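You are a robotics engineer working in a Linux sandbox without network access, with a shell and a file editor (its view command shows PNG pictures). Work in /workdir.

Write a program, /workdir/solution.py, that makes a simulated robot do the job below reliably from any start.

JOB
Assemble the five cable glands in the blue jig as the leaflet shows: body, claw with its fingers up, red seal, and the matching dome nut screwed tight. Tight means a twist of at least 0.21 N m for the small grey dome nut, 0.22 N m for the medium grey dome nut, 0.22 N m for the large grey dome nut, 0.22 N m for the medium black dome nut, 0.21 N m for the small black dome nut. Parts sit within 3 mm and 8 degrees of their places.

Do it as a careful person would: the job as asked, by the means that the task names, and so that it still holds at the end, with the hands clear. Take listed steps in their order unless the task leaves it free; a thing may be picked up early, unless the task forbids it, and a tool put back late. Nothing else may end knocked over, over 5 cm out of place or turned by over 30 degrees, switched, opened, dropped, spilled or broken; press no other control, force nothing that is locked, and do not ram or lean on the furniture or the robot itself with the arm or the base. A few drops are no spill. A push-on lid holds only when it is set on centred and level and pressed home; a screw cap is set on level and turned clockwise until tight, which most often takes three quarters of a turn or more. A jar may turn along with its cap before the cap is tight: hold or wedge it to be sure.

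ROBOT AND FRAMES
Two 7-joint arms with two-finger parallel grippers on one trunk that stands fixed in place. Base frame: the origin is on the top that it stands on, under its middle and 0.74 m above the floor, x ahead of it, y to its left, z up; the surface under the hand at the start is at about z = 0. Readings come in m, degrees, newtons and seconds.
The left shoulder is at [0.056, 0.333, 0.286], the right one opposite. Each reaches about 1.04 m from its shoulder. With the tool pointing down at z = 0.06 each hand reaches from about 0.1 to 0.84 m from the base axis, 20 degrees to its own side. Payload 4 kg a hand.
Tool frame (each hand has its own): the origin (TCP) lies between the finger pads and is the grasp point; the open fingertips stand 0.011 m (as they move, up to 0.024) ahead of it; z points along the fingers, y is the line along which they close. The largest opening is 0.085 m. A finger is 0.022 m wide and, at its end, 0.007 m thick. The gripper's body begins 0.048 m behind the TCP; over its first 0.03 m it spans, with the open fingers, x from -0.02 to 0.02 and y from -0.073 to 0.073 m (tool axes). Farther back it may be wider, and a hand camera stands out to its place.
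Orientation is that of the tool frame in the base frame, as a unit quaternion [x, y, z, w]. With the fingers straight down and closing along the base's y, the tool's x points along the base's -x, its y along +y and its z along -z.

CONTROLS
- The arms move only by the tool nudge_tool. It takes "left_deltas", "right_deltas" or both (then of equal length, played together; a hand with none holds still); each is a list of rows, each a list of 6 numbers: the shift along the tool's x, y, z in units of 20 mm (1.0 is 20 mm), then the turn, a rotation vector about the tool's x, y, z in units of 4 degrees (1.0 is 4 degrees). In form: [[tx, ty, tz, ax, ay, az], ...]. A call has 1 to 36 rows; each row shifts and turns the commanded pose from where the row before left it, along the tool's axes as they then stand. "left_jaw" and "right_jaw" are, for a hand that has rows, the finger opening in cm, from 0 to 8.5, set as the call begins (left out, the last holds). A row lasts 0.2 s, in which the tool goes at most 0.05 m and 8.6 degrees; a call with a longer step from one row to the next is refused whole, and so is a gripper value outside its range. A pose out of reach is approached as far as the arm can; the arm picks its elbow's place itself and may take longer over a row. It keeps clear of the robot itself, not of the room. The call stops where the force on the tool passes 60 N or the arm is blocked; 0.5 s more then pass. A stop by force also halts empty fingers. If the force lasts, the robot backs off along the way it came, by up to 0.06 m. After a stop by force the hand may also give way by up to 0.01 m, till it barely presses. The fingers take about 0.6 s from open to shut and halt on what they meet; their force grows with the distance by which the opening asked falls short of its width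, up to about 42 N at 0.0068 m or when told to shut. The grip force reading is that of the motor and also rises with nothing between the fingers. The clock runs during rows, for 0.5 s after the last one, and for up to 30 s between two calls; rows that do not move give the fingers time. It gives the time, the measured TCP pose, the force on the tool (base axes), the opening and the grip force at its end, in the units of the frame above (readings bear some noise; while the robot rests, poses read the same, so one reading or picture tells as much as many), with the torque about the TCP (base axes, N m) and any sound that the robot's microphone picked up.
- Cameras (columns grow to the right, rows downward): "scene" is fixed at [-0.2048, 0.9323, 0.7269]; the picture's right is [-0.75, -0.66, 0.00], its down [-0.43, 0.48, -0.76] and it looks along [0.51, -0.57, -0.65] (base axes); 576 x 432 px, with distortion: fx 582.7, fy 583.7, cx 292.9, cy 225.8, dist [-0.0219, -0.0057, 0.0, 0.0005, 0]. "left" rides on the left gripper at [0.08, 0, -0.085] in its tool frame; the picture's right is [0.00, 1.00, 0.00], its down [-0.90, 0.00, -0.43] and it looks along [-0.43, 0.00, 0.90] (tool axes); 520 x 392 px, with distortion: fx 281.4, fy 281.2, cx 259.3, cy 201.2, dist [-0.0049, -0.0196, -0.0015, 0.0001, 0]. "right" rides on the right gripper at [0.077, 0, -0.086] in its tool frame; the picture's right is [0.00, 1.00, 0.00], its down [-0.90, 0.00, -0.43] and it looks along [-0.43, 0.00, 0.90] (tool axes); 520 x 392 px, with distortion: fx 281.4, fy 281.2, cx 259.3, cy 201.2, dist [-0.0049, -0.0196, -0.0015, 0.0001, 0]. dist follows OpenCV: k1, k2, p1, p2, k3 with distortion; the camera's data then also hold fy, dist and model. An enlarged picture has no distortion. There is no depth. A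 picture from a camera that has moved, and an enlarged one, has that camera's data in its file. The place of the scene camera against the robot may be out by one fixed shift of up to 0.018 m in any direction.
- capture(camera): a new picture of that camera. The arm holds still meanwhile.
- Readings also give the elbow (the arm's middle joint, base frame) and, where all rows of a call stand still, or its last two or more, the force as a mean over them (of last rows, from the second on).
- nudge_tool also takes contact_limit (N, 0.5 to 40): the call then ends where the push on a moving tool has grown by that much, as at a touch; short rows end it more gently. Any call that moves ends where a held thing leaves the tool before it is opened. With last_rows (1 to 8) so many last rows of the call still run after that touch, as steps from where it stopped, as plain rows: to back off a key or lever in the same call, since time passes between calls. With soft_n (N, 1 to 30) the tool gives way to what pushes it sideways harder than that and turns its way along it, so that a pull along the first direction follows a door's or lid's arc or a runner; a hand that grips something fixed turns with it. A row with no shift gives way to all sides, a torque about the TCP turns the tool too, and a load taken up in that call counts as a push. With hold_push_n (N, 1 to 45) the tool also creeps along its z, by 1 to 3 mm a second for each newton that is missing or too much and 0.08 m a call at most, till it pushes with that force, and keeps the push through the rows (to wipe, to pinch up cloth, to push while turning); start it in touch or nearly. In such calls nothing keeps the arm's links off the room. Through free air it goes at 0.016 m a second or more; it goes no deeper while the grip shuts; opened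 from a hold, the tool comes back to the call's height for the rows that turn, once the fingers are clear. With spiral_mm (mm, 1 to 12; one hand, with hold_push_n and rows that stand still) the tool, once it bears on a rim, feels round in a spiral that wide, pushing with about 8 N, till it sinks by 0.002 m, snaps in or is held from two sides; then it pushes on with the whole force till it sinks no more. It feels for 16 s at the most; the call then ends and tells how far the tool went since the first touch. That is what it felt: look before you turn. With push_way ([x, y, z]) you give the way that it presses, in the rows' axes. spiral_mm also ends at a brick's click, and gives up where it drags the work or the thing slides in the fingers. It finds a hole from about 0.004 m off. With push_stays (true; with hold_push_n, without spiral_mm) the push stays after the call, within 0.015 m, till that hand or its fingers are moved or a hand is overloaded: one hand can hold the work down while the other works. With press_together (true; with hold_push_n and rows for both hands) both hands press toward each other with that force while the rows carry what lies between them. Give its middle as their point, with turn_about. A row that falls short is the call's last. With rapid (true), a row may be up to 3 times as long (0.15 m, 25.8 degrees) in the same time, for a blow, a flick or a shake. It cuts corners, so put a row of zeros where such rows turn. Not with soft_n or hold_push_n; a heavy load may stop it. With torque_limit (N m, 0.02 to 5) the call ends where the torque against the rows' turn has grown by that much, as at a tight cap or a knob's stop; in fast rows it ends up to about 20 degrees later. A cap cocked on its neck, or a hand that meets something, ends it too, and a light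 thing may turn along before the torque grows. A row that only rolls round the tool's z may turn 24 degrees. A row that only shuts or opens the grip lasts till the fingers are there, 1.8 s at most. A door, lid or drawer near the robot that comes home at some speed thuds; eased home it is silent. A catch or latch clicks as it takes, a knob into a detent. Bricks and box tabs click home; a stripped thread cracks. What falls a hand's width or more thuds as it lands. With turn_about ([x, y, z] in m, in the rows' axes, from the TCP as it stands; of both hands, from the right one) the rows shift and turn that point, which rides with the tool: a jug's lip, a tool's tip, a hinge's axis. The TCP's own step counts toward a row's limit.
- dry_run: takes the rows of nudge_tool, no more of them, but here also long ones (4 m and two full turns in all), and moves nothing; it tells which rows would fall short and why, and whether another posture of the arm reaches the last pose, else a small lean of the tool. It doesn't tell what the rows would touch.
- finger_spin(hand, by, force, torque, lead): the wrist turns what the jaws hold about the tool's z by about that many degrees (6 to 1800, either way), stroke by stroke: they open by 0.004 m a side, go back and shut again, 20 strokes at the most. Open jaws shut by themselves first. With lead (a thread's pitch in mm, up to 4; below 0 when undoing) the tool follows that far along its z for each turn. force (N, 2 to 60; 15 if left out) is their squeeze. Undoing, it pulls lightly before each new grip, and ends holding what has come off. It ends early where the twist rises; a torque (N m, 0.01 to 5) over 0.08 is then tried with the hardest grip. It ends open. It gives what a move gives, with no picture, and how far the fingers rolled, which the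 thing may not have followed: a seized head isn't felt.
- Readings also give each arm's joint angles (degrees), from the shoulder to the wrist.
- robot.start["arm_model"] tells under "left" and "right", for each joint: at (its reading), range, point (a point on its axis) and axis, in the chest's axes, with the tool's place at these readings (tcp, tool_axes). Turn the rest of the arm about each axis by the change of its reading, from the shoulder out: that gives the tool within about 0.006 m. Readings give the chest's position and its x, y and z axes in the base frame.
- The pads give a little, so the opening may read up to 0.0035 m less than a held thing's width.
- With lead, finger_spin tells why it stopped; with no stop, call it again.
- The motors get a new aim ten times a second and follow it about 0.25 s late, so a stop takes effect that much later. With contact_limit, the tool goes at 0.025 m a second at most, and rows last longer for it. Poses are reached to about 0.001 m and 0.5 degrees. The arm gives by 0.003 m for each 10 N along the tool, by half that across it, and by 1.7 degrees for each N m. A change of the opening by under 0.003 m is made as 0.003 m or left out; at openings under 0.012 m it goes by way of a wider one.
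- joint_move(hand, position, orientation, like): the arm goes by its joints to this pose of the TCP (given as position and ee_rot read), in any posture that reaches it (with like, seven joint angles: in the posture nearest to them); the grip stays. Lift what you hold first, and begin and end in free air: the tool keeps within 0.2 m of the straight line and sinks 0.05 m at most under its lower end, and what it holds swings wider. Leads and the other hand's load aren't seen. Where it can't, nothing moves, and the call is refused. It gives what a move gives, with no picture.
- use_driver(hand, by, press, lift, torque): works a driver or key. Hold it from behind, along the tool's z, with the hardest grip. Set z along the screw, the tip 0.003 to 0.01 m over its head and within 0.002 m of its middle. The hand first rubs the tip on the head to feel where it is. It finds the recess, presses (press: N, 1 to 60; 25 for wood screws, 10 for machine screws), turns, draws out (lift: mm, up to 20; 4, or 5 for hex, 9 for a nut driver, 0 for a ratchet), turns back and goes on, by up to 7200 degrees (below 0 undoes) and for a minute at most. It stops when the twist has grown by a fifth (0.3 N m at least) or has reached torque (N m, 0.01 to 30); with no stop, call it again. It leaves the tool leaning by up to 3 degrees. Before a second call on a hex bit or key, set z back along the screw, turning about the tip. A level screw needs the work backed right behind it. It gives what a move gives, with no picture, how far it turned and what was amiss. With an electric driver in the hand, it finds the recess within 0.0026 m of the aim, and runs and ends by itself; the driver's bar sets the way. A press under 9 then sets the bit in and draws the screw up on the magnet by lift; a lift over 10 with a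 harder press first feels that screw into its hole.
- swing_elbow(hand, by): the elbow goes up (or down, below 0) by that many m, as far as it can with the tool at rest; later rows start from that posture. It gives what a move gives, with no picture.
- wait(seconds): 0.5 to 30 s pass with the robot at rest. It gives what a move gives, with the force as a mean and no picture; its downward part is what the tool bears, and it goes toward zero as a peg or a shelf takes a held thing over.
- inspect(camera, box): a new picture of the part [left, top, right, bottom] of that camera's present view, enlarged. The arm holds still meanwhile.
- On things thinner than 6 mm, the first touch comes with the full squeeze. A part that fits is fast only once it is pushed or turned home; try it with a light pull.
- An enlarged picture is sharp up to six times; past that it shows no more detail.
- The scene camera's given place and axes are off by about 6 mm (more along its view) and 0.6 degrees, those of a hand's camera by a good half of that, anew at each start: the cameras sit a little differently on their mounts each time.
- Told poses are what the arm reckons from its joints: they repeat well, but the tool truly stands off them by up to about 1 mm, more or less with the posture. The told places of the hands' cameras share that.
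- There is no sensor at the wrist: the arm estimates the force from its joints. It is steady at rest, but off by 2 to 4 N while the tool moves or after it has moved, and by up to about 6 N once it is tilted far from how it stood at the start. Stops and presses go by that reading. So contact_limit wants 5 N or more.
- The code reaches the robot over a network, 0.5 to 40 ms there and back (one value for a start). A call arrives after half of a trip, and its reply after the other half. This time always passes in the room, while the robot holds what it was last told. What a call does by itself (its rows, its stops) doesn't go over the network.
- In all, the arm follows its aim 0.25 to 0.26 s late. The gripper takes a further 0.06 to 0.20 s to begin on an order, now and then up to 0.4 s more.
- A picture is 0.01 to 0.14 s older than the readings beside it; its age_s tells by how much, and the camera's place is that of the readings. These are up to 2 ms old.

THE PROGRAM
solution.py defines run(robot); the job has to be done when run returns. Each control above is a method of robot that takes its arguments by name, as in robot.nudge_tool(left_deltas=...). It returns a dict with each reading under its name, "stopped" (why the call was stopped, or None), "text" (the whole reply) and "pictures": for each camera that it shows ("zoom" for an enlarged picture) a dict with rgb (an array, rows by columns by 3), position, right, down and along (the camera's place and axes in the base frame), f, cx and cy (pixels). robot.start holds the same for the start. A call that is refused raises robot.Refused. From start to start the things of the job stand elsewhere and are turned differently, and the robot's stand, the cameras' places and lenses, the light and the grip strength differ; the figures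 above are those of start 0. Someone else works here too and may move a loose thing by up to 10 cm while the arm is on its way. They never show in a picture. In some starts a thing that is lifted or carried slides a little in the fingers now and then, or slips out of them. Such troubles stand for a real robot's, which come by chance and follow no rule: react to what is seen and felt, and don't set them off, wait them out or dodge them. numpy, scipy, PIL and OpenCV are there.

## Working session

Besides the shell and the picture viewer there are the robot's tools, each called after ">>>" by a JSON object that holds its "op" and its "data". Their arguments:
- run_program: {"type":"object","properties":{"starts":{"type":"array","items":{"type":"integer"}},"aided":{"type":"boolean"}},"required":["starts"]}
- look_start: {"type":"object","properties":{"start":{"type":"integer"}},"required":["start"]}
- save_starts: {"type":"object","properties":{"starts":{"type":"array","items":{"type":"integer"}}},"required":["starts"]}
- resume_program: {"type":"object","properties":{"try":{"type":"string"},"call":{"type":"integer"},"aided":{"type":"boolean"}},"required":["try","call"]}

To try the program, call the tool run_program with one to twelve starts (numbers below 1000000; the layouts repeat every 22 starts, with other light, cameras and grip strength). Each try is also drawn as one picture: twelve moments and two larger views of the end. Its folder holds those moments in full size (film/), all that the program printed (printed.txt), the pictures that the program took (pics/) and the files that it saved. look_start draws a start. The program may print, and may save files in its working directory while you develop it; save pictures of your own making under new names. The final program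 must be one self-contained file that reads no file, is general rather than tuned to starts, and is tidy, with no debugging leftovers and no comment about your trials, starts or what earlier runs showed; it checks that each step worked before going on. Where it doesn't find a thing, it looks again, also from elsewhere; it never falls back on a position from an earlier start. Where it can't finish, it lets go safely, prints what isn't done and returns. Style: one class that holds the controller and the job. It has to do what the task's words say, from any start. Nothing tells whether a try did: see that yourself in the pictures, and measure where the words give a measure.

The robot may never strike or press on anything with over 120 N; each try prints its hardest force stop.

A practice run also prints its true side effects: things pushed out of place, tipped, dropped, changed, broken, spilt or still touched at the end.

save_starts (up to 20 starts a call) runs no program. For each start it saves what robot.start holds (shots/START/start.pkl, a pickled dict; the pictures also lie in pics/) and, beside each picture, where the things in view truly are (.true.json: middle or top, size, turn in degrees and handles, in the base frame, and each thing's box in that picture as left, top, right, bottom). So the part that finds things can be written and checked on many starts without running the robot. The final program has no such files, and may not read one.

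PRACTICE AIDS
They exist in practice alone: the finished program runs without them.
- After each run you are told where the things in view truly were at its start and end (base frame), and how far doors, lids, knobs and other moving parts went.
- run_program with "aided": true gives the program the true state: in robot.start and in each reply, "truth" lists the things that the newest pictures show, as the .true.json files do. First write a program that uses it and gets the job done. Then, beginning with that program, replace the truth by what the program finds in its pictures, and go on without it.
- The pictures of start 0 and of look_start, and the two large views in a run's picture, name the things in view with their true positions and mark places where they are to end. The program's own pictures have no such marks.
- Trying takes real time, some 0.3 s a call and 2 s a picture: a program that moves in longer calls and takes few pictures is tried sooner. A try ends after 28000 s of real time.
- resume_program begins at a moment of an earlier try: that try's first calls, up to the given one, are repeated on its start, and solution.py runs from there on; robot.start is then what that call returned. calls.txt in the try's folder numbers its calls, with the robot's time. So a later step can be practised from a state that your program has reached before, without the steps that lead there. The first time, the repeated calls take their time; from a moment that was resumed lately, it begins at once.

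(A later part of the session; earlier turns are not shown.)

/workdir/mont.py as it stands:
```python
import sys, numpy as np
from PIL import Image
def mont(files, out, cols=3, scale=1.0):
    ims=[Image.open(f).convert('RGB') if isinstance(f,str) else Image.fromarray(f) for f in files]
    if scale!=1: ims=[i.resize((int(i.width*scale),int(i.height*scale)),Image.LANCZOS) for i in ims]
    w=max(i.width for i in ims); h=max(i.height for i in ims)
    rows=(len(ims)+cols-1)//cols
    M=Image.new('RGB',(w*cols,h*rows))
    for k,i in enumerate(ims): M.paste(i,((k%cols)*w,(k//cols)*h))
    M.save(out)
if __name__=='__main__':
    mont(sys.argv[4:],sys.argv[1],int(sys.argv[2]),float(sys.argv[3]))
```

View /workdir/pics/a.png

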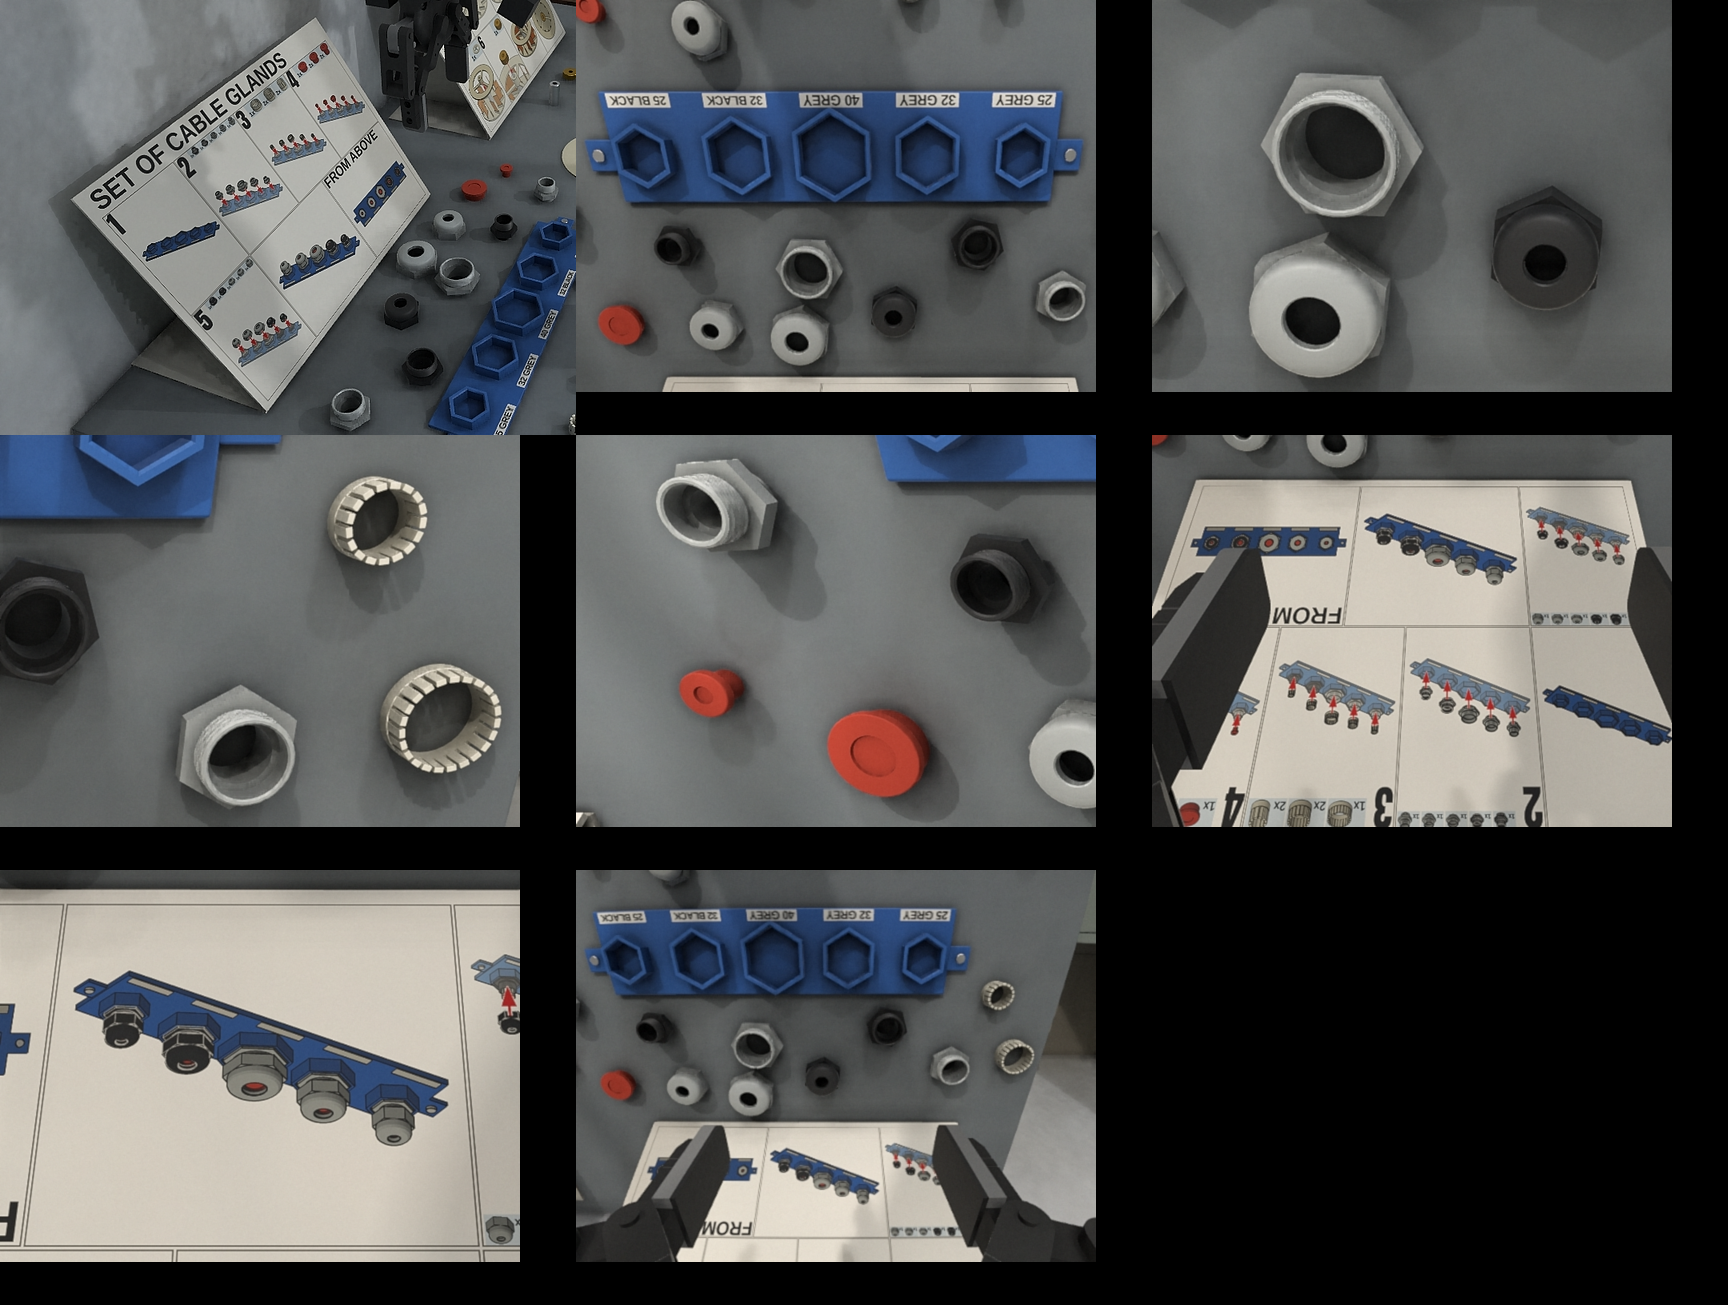

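```bash
cd /workdir; cat > t1.py <<'EOF'
import pickle,json,numpy as np,cv2
def rays(p,uv):
    K=np.array([[p['f'],0,p['cx']],[0,p.get('fy',p['f']),p['cy']],[0,0,1]])
    n=cv2.undistortPoints(np.asarray(uv,float).reshape(-1,1,2),K,np.asarray(p.get('dist',np.zeros(5)),float)).reshape(-1,2)
    return n[:,:1]*p['right']+n[:,1:]*p['down']+p['along']
def ortho(p,z=0,x0=-0.1,x1=0.75,y0=-0.15,y1=0.9,res=0.002):
    xs=np.arange(x1,x0,-res); ys=np.arange(y1,y0,-res)
    X,Y=np.meshgrid(xs,ys,indexing='ij')
    P=np.stack([X,Y,X*0+z],-1)-p['position']
    c=P@np.array([p['right'],p['down'],p['along']]).T
    n=c[...,:2]/np.maximum(c[...,2:],1e-3); r2=(n**2).sum(-1,keepdims=True); d=p.get('dist',np.zeros(5))
    n=n*(1+d[0]*np.minimum(r2,2)+d[1]*np.minimum(r2,2)**2)
    return cv2.remap(p['rgb'],(n[...,0]*p['f']+p['cx']).astype('f'),(n[...,1]*p.get('fy',p['f'])+p['cy']).astype('f'),cv2.INTER_LINEAR),xs,ys
if __name__=='__main__':
  ims=[]
  for s in range(22):
    d=pickle.load(open(f'shots/{s}/start.pkl','rb'))
    o,xs,ys=ortho(d['pictures']['scene'],0.005)
    f=o.astype(float)
    m=((f[...,2]>1.6*f[...,0]+10)&(f[...,2]>1.25*f[...,1])).astype('u1')
    m[xs>0.42]=0
    m=cv2.morphologyEx(m,cv2.MORPH_CLOSE,np.ones((5,5)))
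    n,l,stt,c=cv2.connectedComponentsWithStats(m)
    k=1+np.argmax(stt[1:,4])
    ii,jj=np.nonzero(l==k)
    r=cv2.minAreaRect(np.stack([xs[ii],ys[jj]],1).astype('f'))
    print(s,np.round(r[0],3),np.round(r[1],3),round(r[2],1))
    o=o.copy(); cv2.circle(o,(int((0.9-0.33)/.002),int((0.75-0.06)/.002)),int(.243/.002),(255,255,0))
    cv2.circle(o,(int((0.9+0.33)/.002),int((0.75-0.06)/.002)),int(.73/.002),(0,255,255))
    ims.append(o)
  from mont import mont
  mont(ims[:12],'pics/a.png',4,0.9)
EOF
python3 t1.py
```

```text
0 [0.283 0.381] [0.094 0.41 ] -0.0
1 [0.305 0.438] [0.416 0.093] 89.6
2 [0.304 0.495] [0.418 0.088] 90.0
3 [0.295 0.317] [0.422 0.093] 89.5
4 [0.269 0.407] [0.406 0.087] 89.3
5 [0.272 0.473] [0.096 0.39 ] 0.0
6 [0.311 0.457] [0.418 0.089] 89.5
7 [0.284 0.297] [0.087 0.414] 0.5
8 [0.276 0.299] [0.41  0.088] 90.0
9 [0.277 0.383] [0.094 0.414] 0.0
10 [0.3   0.399] [0.418 0.088] 90.0
11 [0.292 0.262] [0.329 0.102] 85.4
12 [0.317 0.283] [0.41  0.093] 89.5
13 [0.23 0.44] [0.416 0.092] 90.0
14 [0.294 0.494] [0.087 0.416] 0.5
15 [0.282 0.486] [0.088 0.416] 0.5
16 [0.3   0.305] [0.41  0.084] 90.0
17 [0.284 0.506] [0.424 0.088] 90.0
18 [0.307 0.502] [0.416 0.098] 90.0
19 [0.287 0.502] [0.412 0.094] 90.0
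20 [0.292 0.508] [0.092 0.416] 0.7
21 [0.292 0.512] [0.099 0.404] 0.7
```

View /workdir/pics/a.png

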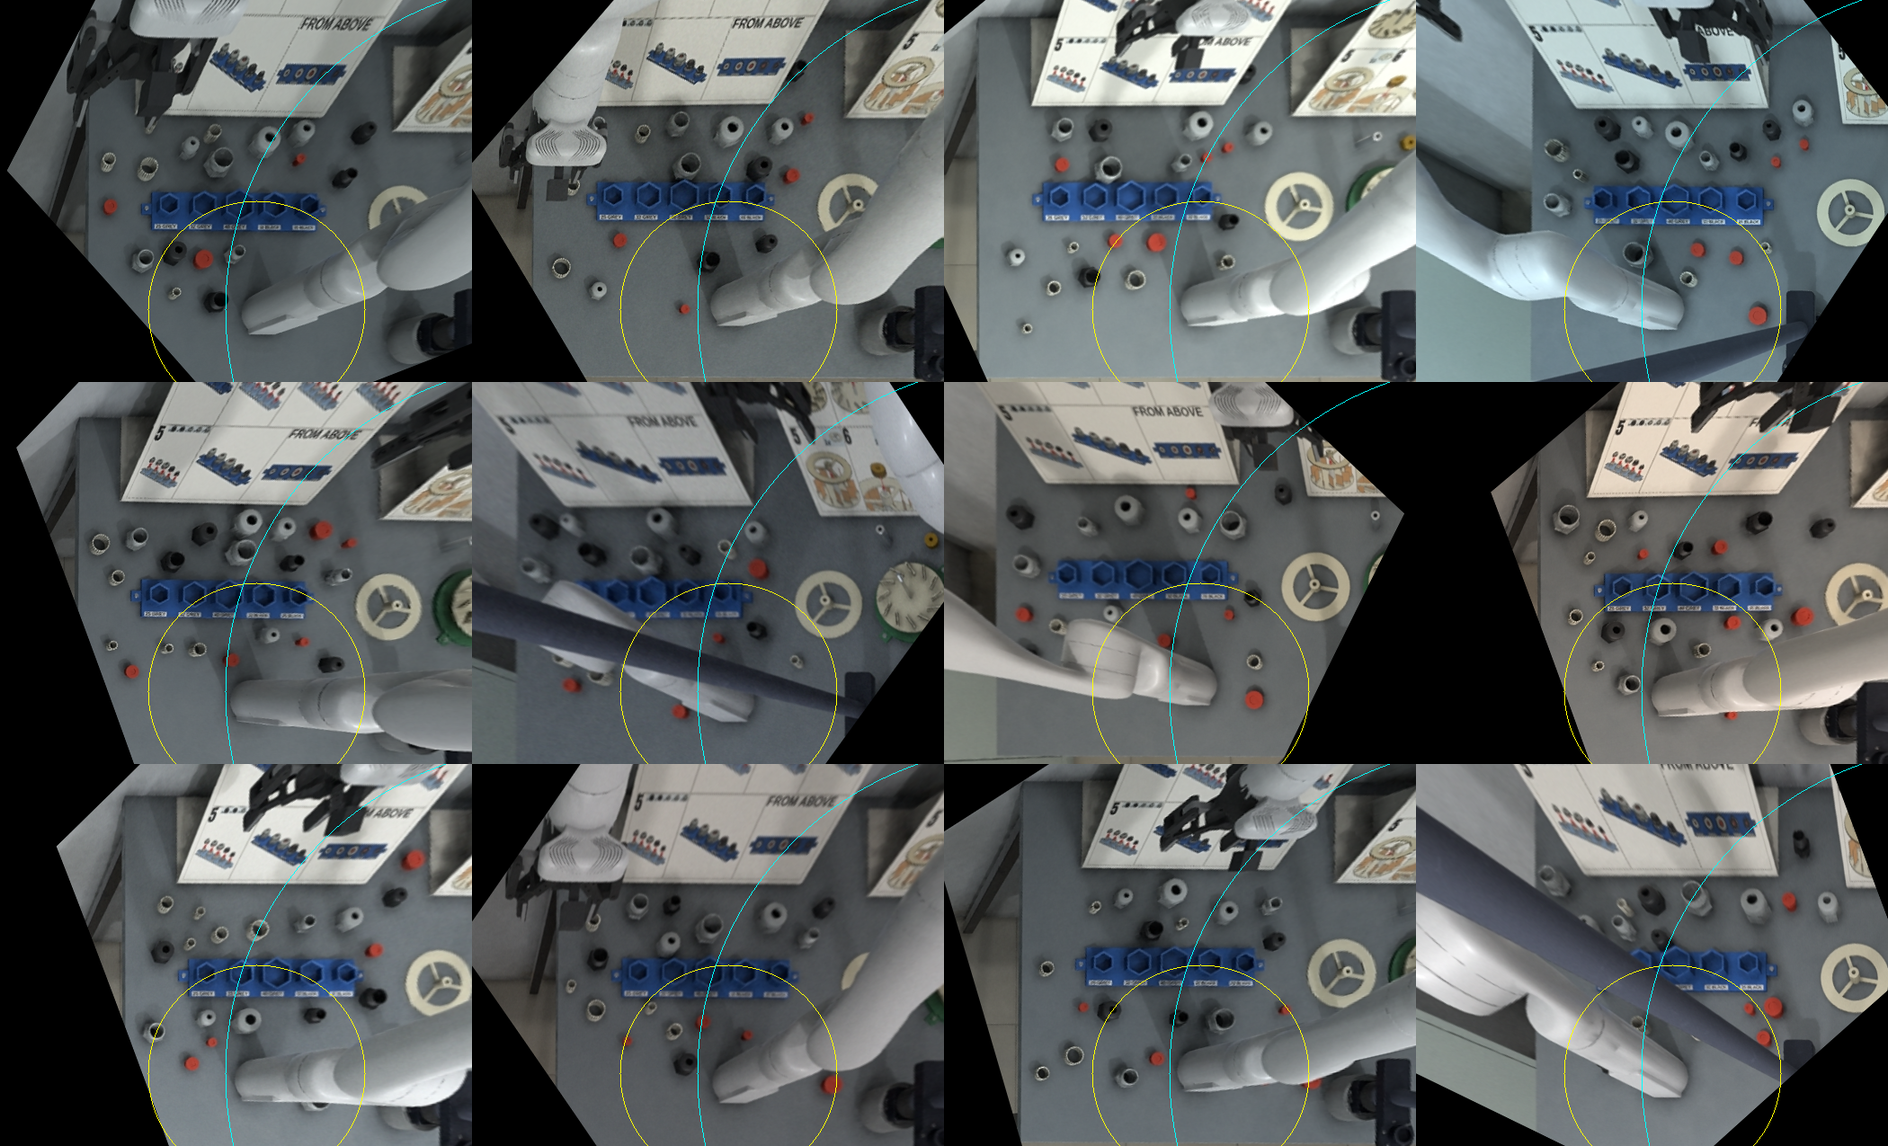

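```bash
cd /workdir; cat > base.py <<'EOF'
import numpy as np, pickle, time, cv2
from scipy.spatial.transform import Rotation as Rot

def ori(yaw, lean=0.0):
    """tool x azimuth = yaw; lean>0 tilts the gripper's body away from the camera side's opposite (camera goes up)"""
    c, s = np.cos(np.radians(yaw)), np.sin(np.radians(yaw))
    R = np.array([[c, s, 0], [s, -c, 0], [0, 0, -1.0]])
    return R @ Rot.from_rotvec([0, np.radians(lean), 0]).as_matrix()

def ext(w):
    return 0.011 + np.sqrt(0.0575**2 - (0.037 - (0.085 - w) / 2)**2) - 0.044

class B:
    def __init__(s, robot):
        s.r = robot; s.last = robot.start; s.shots = []
        if 'left_position' not in s.last: s.last = robot.wait(seconds=0.5)
    def pose(s, h='left'):
        return np.array(s.last[h + '_position']), Rot.from_quat(s.last[h + '_ee_rot']).as_matrix()
    def rows(s, p1, R1, h='left', step=0.03, astep=7, n=None):
        p0, R0 = s.pose(h)
        if R1 is None: R1 = R0
        rv = Rot.from_matrix(R0.T @ R1).as_rotvec()
        n = n or max(1, int(np.ceil(max(np.linalg.norm(p1 - p0) / step, np.degrees(np.linalg.norm(rv)) / astep))))
        out = []
        for i in range(n):
            Ri = R0 @ Rot.from_rotvec(rv * i / n).as_matrix()
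            out.append([*(Ri.T @ (p1 - p0) / n / 0.02), *(np.degrees(rv) / n / 4)])
        return [[float(v) for v in r] for r in out]
    def show(s, tag='', h='left'):
        r = s.last
        print(tag, 't', r['t'], 'p', r[h + '_position'], 'q', r[h + '_ee_rot'], 'F', r[h + '_contact_force'], 'T', r[h + '_ft_torque'], 'w', r[h + '_grip_width'], 'g', r[h + '_gripper_force'], 'J', r[h + '_joint angles'], 'STOP', r['stopped'],
              {k: v for k, v in r.items() if not k.startswith(('left_', 'right_', 'chest', 'truth', 'pictures', 'text', 'stopped', 'arm_model')) and k != 't'})
    def go(s, p, R=None, h='left', jaw=None, step=0.03, astep=7, n=None, tag='go', **kw):
        rows = s.rows(np.array(p, float), R, h, step, astep, n)
        while rows:
            a = {h + '_deltas': rows[:36]}
            if jaw is not None: a[h + '_jaw'] = jaw * 100
            s.last = s.r.nudge_tool(**a, **kw); rows = rows[36:]
            if s.last['stopped']: break
        s.show(tag + ' ' + str(np.round(p, 4)), h)
    def jaw(s, w, h='left', n=1):
        s.last = s.r.nudge_tool(**{h + '_deltas': [[0] * 6] * n, h + '_jaw': w * 100}); s.show('jaw %.4f' % w, h)
    def zoom(s, P, half, h='left'):
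        p, R = s.pose(h)
        c = R.T @ (np.array(P) - p) - np.array([0.08, 0, -0.085])
        x, y, z = c[1], c @ [-0.903, 0, -0.43], c @ [-0.43, 0, 0.903]
        u, v = 259.3 + 281.4 * x / z, 201.2 + 281.4 * y / z
        hw = max(281.4 * half / z, 44); hh = hw * 392 / 520
        u = np.clip(u, hw, 520 - hw); v = np.clip(v, hh, 392 - hh)
        r = s.r.inspect(camera=h, box=[int(u - hw), int(v - hh), int(u + hw), int(v + hh)])
        s.truth = r.get('truth')
        return r['pictures']['zoom']
    def tr(s, name):
        for t in s.truth or []:
            if name in t['name']: print('   TRUTH', t)
EOF
cat > exp.py <<'EOF'
def run(robot):
    b = B(robot)
    try:
        import os; print(os.getcwd(), os.listdir('/workdir'), os.cpu_count())
    except Exception as e: print(e)
    print(ori(180), ori(180,30))
    b.go([0.37, -0.25, 0.33], None, h='right')
    # leaflet head-on: camera outward side
    b.go([0.35, 0.41, 0.22], ori(180, 0))
    b.go([0.35, 0.41, 0.22], ori(180, 0))
    b.go([0.36, 0.41, 0.20], ori(180, -30))
    robot.capture(camera='left')
    b.go([0.35, 0.41, 0.22], ori(180, 0))
    b.go([0.35, 0.41, 0.22], ori(90, 0))
    b.go([0.35, 0.41, 0.22], ori(0, 0))
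    b.go([0.36, 0.41, 0.17], ori(0, 60))
    robot.capture(camera='left')
    for box in ([100,30,260,150],[260,30,420,150],[100,130,260,250],[260,130,420,250]):
        robot.inspect(camera='left', box=box)
    b.go([0.35, 0.41, 0.22], ori(0, 0))
    b.go([0.41, 0.15, 0.15], ori(-60, 0))
    b.go([0.40, 0.26, 0.08], ori(-90, 70))
    robot.capture(camera='left')
    for P in ([0.441,0.181,0.008],[0.413,0.117,0.008],[0.337,0.148,0.015]):
        b.zoom(P, 0.04)
    b.go([0.41, 0.26, 0.2], ori(-60, 0))
    b.go([0.38, 0.52, 0.2], ori(60, 0))
    b.go([0.38, 0.52, 0.09], ori(90, 70))
    robot.capture(camera='left')
    for P in ([0.414,0.598,0.015],[0.33,0.639,0.009],[0.403,0.677,0.009]):
        b.zoom(P, 0.04)
EOF
cat base.py exp.py > solution.py
```

```text
(no output)
```

>>> {"op": "run_program", "data": {"starts": [4], "aided": true}}

```text
start 4: the program ran to its end; ended at 36 s after 28 calls; force stops 0; side effects: none; picture: runs/005_start4/film.png
truly, at the start (base frame, m): small grey gland body middle [0.337, 0.148, 0.015], turned 3.0 degrees; small claw middle [0.179, 0.649, 0.009], turned -40.0 degrees; small seal middle [0.192, 0.223, 0.008], turned -51.0 degrees; medium grey gland body middle [0.414, 0.598, 0.015], turned 90.0 degrees; medium claw middle [0.33, 0.639, 0.009], turned -120.0 degrees; medium seal middle [0.15, 0.383, 0.008], turned 143.0 degrees; large grey gland body middle [0.387, 0.366, 0.015], turned -63.0 degrees; large claw middle [0.403, 0.677, 0.009], turned -1.0 degrees; large seal middle [0.441, 0.181, 0.008], turned -5.0 degrees; medium black gland body middle [0.365, 0.517, 0.015], turned -12.0 degrees; medium claw middle [0.172, 0.458, 0.009], turned -4.0 degrees; medium seal middle [0.122, 0.605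, 0.008], turned -88.0 degrees; small black gland body middle [0.366, 0.251, 0.015], turned 174.0 degrees; small claw middle [0.174, 0.526, 0.009], turned -31.0 degrees; small seal middle [0.413, 0.117, 0.008], turned -81.0 degrees; small grey dome nut middle [0.205, 0.301, 0.012], turned -102.0 degrees
truly, at the end (base frame, m): small grey gland body middle [0.337, 0.148, 0.015], turned 3.0 degrees; small claw middle [0.179, 0.649, 0.009], turned -40.0 degrees; small seal middle [0.192, 0.223, 0.008], turned -51.0 degrees; medium grey gland body middle [0.414, 0.598, 0.015], turned 90.0 degrees; medium claw middle [0.33, 0.639, 0.009], turned -120.0 degrees; medium seal middle [0.15, 0.383, 0.008], turned 143.0 degrees; large grey gland body middle [0.387, 0.366, 0.015], turned -63.0 degrees; large claw middle [0.403, 0.677, 0.009], turned -1.0 degrees; large seal middle [0.441, 0.181, 0.008], turned -5.0 degrees; medium black gland body middle [0.365, 0.517, 0.015], turned -12.0 degrees; medium claw middle [0.172, 0.458, 0.009], turned -4.0 degrees; medium seal middle [0.122, 0.605, 0.008], turned -88.0 degrees; small black gland body middle [0.366, 0.251, 0.015], turned 174.0 degrees; small claw middle [0.174, 0.526, 0.009], turned -31.0 degrees; small seal middle [0.413, 0.117, 0.008], turned -81.0 degrees; small grey dome nut middle [0.205, 0.301, 0.012], turned -102.0 degrees
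1] q [0.709, 0.705, -0.003, 0.001] F [0.6, 0.7, -1.5] T [-0.13, 0.08, 0.02] w 0.0853 g 0.0 J [-18.1, 5.8, -2.6, 118.1, 0.0, 56.4, -74.2] STOP None {"left joints allow a turn about the tool's z of": [340.0, -100.0]}
go [0.35 0.41 0.22] t 15.0 p [0.3498, 0.4106, 0.2202] q [1.0, 0.0, 0.0, -0.002] F [-0.4, 0.7, -0.5] T [-0.03, -0.01, 0.12] w 0.0853 g 0.1 J [-28.4, 6.0, -14.0, 118.1, 2.0, 56.2, 13.4] STOP None {"left joints allow a turn about the tool's z of": [250.0, -190.0]}
go [0.36 0.41 0.17] t 17.6 p [0.3553, 0.4098, 0.1951] q [0.965, 0.001, 0.261, 0.001] F [0.3, 1.0, 0.8] T [-0.07, 0.33, 0.11] w 0.0853 g 0.0 J [-62.0, -5.3, -28.3, 145.1, -55.3, 22.9, 81.8] STOP None {'left hand out of reach, approached as far as the arm can': 'row 5 (row 5: joint 4 at its end (1 is at the shoulder); short by 0.003 m and 3.0 degrees)', "left joints allow a turn about the tool's z of": [100.0, -280.0]}
go [0.35 0.41 0.22] t 19.9 p [0.3502, 0.4102, 0.2201] q [1.0, 0.001, -0.001, 0.003] F [1.0, 2.3, 1.0] T [-0.33, 0.13, 0.02] w 0.0853 g 0.0 J [-56.9, 9.4, -46.1, 117.1, 7.8, 56.8, 6.8] STOP None {"left joints allow a turn about the tool's z of": [250.0, -190.0]}
go [0.41 0.15 0.15] t 22.7 p [0.4094, 0.1496, 0.1482] q [0.866, -0.501, -0.002, -0.004] F [1.1, 0.8, 2.3] T [-0.14, 0.11, 0.06] w 0.0853 g 0.1 J [-9.0, 34.0, -53.6, 108.8, 33.9, 54.8, -0.5] STOP None {"left joints allow a turn about the tool's z of": [210.0, -280.0]}
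go [0.4  0.26 0.08] t 25.6 p [0.399, 0.2604, 0.0804] q [0.58, -0.577, 0.408, 0.406] F [-1.0, 1.9, -3.2] T [-0.87, -0.14, -0.04] w 0.0853 g 0.0 J [-77.0, 102.5, -80.5, 111.2, 36.4, 54.8, 80.8] STOP None {"left joints allow a turn about the tool's z of": [110.0, -350.0]}
go [0.41 0.26 0.2 ] t 28.5 p [0.4107, 0.2597, 0.1998] q [0.866, -0.501, -0.002, 0.0] F [-1.0, 0.3, 0.4] T [-0.01, -0.11, 0.0] w 0.0853 g 0.1 J [-36.8, 29.8, -68.3, 110.1, 31.5, 62.2, 15.4] STOP None {"left joints allow a turn about the tool's z of": [200.0, -220.0]}
go [0.38 0.52 0.2 ] t 32.6 p [0.3805, 0.52, 0.1991] q [0.866, 0.499, -0.001, 0.0] F [-1.3, 1.5, -0.7] T [-0.14, -0.22, 0.16] w 0.0853 g 0.0 J [-59.2, 20.3, -37.1, 108.2, 14.6, 56.4, -44.3] STOP None {"left joints allow a turn about the tool's z of": [280.0, -150.0]}
go [0.38 0.52 0.09] t 36.0 p [0.3802, 0.5205, 0.0907] q [0.577, 0.58, 0.408, -0.405] F [-1.0, 0.6, 2.6] T [-0.26, -0.18, 0.07] w 0.0853 g 0.0 J [36.4, 60.9, 25.4, 126.5, 64.8, 48.1, -174.9] STOP None {"left joints allow a turn about the tool's z of": [360.0, -130.0]}
```

```bash
cd /workdir; head -12 runs/005_start4/printed.txt | cut -c1-330; python3 mont.py pics/a.png 4 0.9 $(ls runs/005_start4/pics/*.png | grep -v 000_)
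```

```text
/workdir/runs/005_start4 ['t1.py', 'shots', 'solution.py', 'base.py', 'exp.py', 'mont.py', 'pics', 'start0', 'runs'] 2
[[-1.0000000e+00  1.2246468e-16  0.0000000e+00]
 [ 1.2246468e-16  1.0000000e+00  0.0000000e+00]
 [ 0.0000000e+00  0.0000000e+00 -1.0000000e+00]] [[-8.66025404e-01  1.22464680e-16 -5.00000000e-01]
 [ 1.06057524e-16  1.00000000e+00  6.12323400e-17]
 [ 5.00000000e-01  0.00000000e+00 -8.66025404e-01]]
go [ 0.37 -0.25  0.33] t 2.8 p [0.3695, -0.25, 0.3302] q [0.0, 1.0, 0.002, 0.0] F [1.7, -3.2, -2.0] T [0.58, 0.39, 0.05] w 0.0853 g 0.1 J [23.5, 1.4, 9.7, 100.9, -0.4, 77.6, 166.3] STOP None {"right joints allow a turn about the tool's z of": [340.0, -10.0]}
go [0.35 0.41 0.22] t 4.3 p [0.35, 0.4098, 0.2197] q [0.0, 1.0, 0.001, -0.001] F [0.0, 1.7, 0.5] T [-0.22, -0.04, 0.08] w 0.0853 g 0.0 J [-11.2, 5.4, 4.7, 118.5, -0.4, 56.2, -163.9] STOP None {"left joints allow a turn about the tool's z of": [340.0, -10.0]}
go [0.35 0.41 0.22] t 5.0 p [0.3502, 0.41, 0.2205] q [0.0, 1.0, 0.0, 0.0] F [0.0, 1.9, 0.4] T [-0.23, -0.04, 0.09] w 0.0853 g 0.0 J [-11.3, 5.3, 4.7, 118.5, -0.5, 56.2, -163.7] STOP None {"left joints allow a turn about the tool's z of": [340.0, -10.0]}
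go [0.36 0.41 0.2 ] t 6.9 p [0.36, 0.4099, 0.2] q [-0.003, 0.965, 0.001, 0.261] F [0.0, 0.5, 0.0] T [0.01, 0.19, 0.01] w 0.0853 g 0.1 J [-9.3, -6.6, 17.6, 145.2, -39.4, 17.6, -117.6] STOP None {"left joints allow a turn about the tool's z of": [300.0, -60.0]}
go [0.35 0.41 0.22] t 8.8 p [0.3493, 0.4104, 0.2199] q [0.002, 1.0, 0.002, -0.001] F [-1.6, 2.5, 1.9] T [-0.32, -0.24, 0.09] w 0.0853 g 0.1 J [-12.8, 5.3, 3.0, 118.6, -0.1, 56.2, -163.9] STOP None {"left joints allow a turn about the tool's z of": [360.0, -10.0]}
go [0.35 0.41 0.22] t 11.9 p [0.3507, 0.4095, 0.2201] q [0.709, 0.705, -0.003, 0.001] F [0.6, 0.7, -1.5] T [-0.13, 0.08, 0.02] w 0.0853 g 0.0 J [-18.1, 5.8, -2.6, 118.1, 0.0, 56.4, -74.2] STOP None {"left joints allow a turn about the tool's z of": [340.0, -100.0]}
```

View /workdir/pics/a.png

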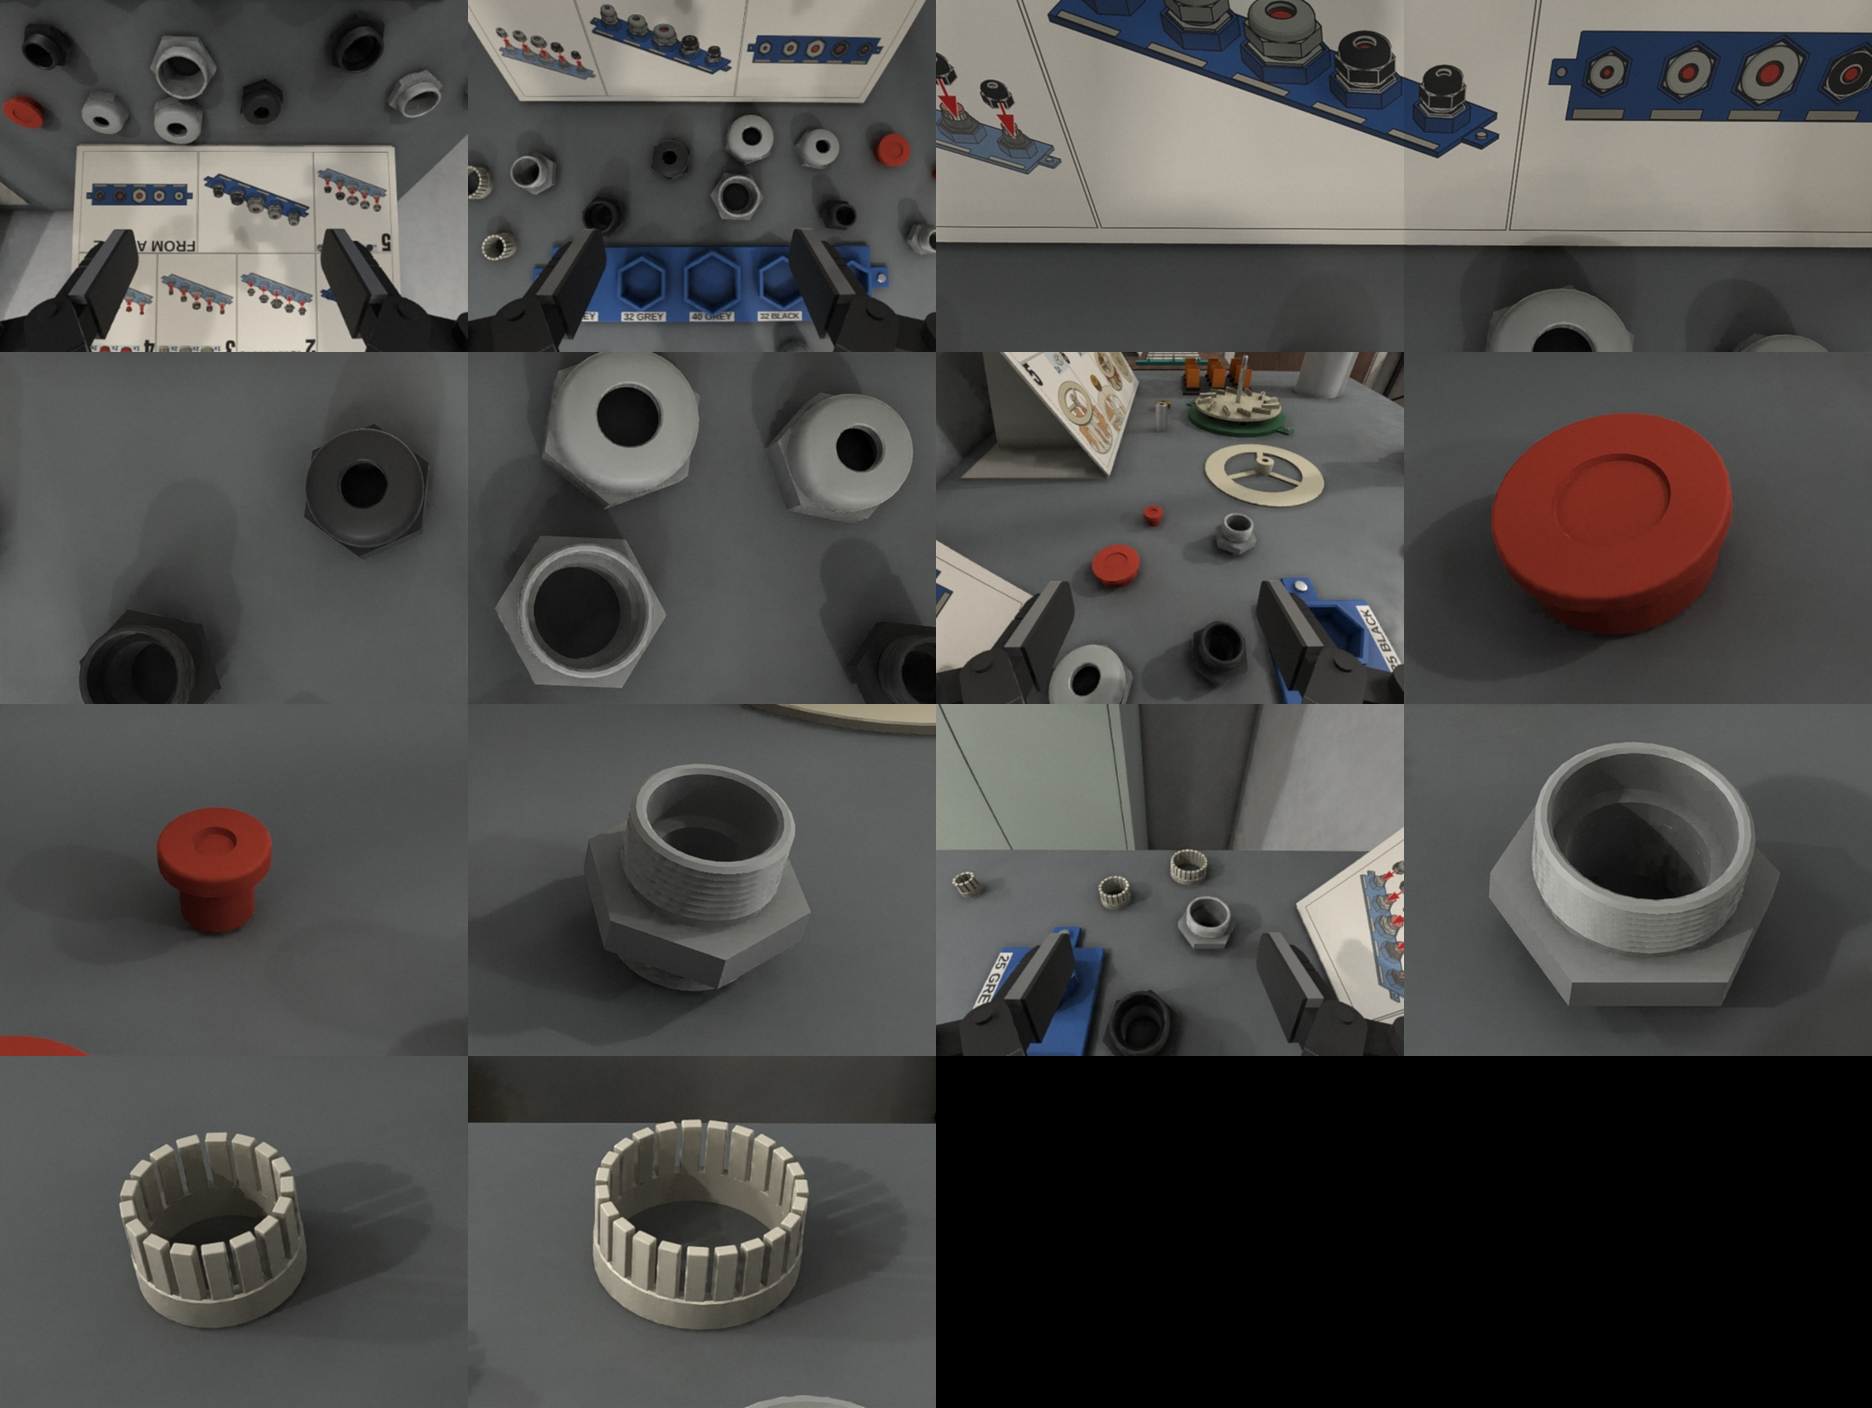

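```bash
cd /workdir; ls runs/005_start4/pics/*.png | xargs -n1 basename | tr '\n' ' '; cat > vis.py <<'EOF'
import json, numpy as np, cv2
from PIL import Image
def load(f):
    p=json.load(open(f.replace('.png','.json')))
    for k in ('position','right','down','along','dist'):
        if k in p: p[k]=np.array(p[k],float)
    p['rgb']=np.array(Image.open(f).convert('RGB'))
    return p
def proj(p,P):
    c=(np.asarray(P)-p['position'])@np.array([p['right'],p['down'],p['along']]).T
    n=c[...,:2]/c[...,2:]
    if 'dist' in p:
        r2=(n**2).sum(-1,keepdims=True); d=p['dist']; n=n*(1+d[0]*r2+d[1]*r2**2)
    return n*[p['f'],p.get('fy',p['f'])]+[p['cx'],p['cy']]
def back(p,uv,z):
    uv=np.asarray(uv,float)
    d=((uv[...,:1]-p['cx'])/p['f'])*p['right']+((uv[...,1:]-p['cy'])/p.get('fy',p['f']))*p['down']+p['along']
    return p['position']+d*((z-p['position'][2])/d[...,2:])
def ortho(p,c,z,half,res):
    g=np.arange(-half,half+res/2,res)
    X,Y=np.meshgrid(c[0]-g,c[1]-g,indexing='ij')
    uv=proj(p,np.stack([X,Y,X*0+z],-1)).astype('f')
    return cv2.remap(p['rgb'],uv[...,0],uv[...,1],cv2.INTER_CUBIC)
def elev(p,c,half,z0,z1,res,off=0):
    """vertical plane through c (shifted toward the camera by off), facing the camera"""
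    d=p['position'][:2]-c[:2]; d/=np.linalg.norm(d); s=np.array([-d[1],d[0]])
    U,Z=np.meshgrid(np.arange(-half,half,res),np.arange(z1,z0,-res))
    P=np.stack([c[0]+d[0]*off+U*s[0],c[1]+d[1]*off+U*s[1],Z],-1)
    uv=proj(p,P).astype('f')
    return cv2.remap(p['rgb'],uv[...,0],uv[...,1],cv2.INTER_CUBIC)
def circ(c,z,r,n=90):
    a=np.linspace(0,2*np.pi,n,endpoint=False); return np.stack([c[0]+r*np.cos(a),c[1]+r*np.sin(a),a*0+z],-1)
def hexa(c,z,ap,yaw,n=12):
    a=np.radians(yaw+30+60*np.arange(7)); V=np.stack([c[0]+ap/np.cos(np.pi/6)*np.cos(a),c[1]+ap/np.cos(np.pi/6)*np.sin(a),a*0+z],-1)
    t=np.linspace(0,1,n,endpoint=False)[:,None]
    return np.vstack([V[i]*(1-t)+V[i+1]*t for i in range(6)])
def draw(p,curves,s=2,gain=1.0):
    im=cv2.resize(np.clip(p['rgb']*gain,0,255).astype('u1'),None,fx=s,fy=s,interpolation=cv2.INTER_CUBIC)
    cols=[(0,255,0),(255,255,0),(0,255,255),(255,0,255),(255,128,0),(80,80,255),(255,255,255),(255,0,0)]
    for i,C in enumerate(curves):
        for u in (proj(p,C)+0.5)*s-0.5: cv2.circle(im,(int(round(u[0])),int(round(u[1]))),1,cols[i%8],-1)
    return im
EOF
cat > t2.py <<'EOF'
from vis import *
from mont import mont
import glob
F=sorted(glob.glob('runs/005_start4/pics/*zoom.png'))
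def at(p,uv,z): return back(p,np.array(uv)/0.9,z)
ims=[]
p=load(F[6]); c=at(p,(708-468,813-704),0.030); print(c)
ims.append(draw(p,[circ(c,.030,.0125),circ(c,.030,.0105),hexa(c,.018,.0165,3),hexa(c,.010,.0165,3),circ(c,0,.0125),circ(c,.020,.0105)],gain=1.5))
p=load(F[7]); c=at(p,(1643-1404,822-704),0.030); print(c)
ims.append(draw(p,[circ(c,.030,.017),circ(c,.030,.015),hexa(c,.018,.021,90),hexa(c,.010,.021,90),circ(c,0,.016),circ(c,.020,.015)],gain=1.5))
p=load(F[5]); c=at(p,(215,842-704),0.016); print(c)
ims.append(draw(p,[circ(c,.016,.010),circ(c,.012,.010),circ(c,0,.007)],gain=1.5))
p=load(F[8]); c=at(p,(210,1194-1056),0.018); print(c)
ims.append(draw(p,[circ(c,.018,.0145),circ(c,.018,.012),circ(c,0.005,.0145),circ(c,0,.0145)],gain=1.5))
mont(ims,'pics/a.png',2,0.85)
EOF
python3 t2.py
```

```text
000_left.png 000_right.png 000_scene.png 006_left.png 013_left.png 014_zoom.png 015_zoom.png 016_zoom.png 017_zoom.png 022_left.png 023_zoom.png 024_zoom.png 025_zoom.png 031_left.png 032_zoom.png 033_zoom.png 034_zoom.png [0.33888036 0.15039208 0.03      ]
[0.41309816 0.59391414 0.03      ]
[0.41531074 0.11929383 0.016     ]
[0.32806046 0.6345327  0.018     ]
```

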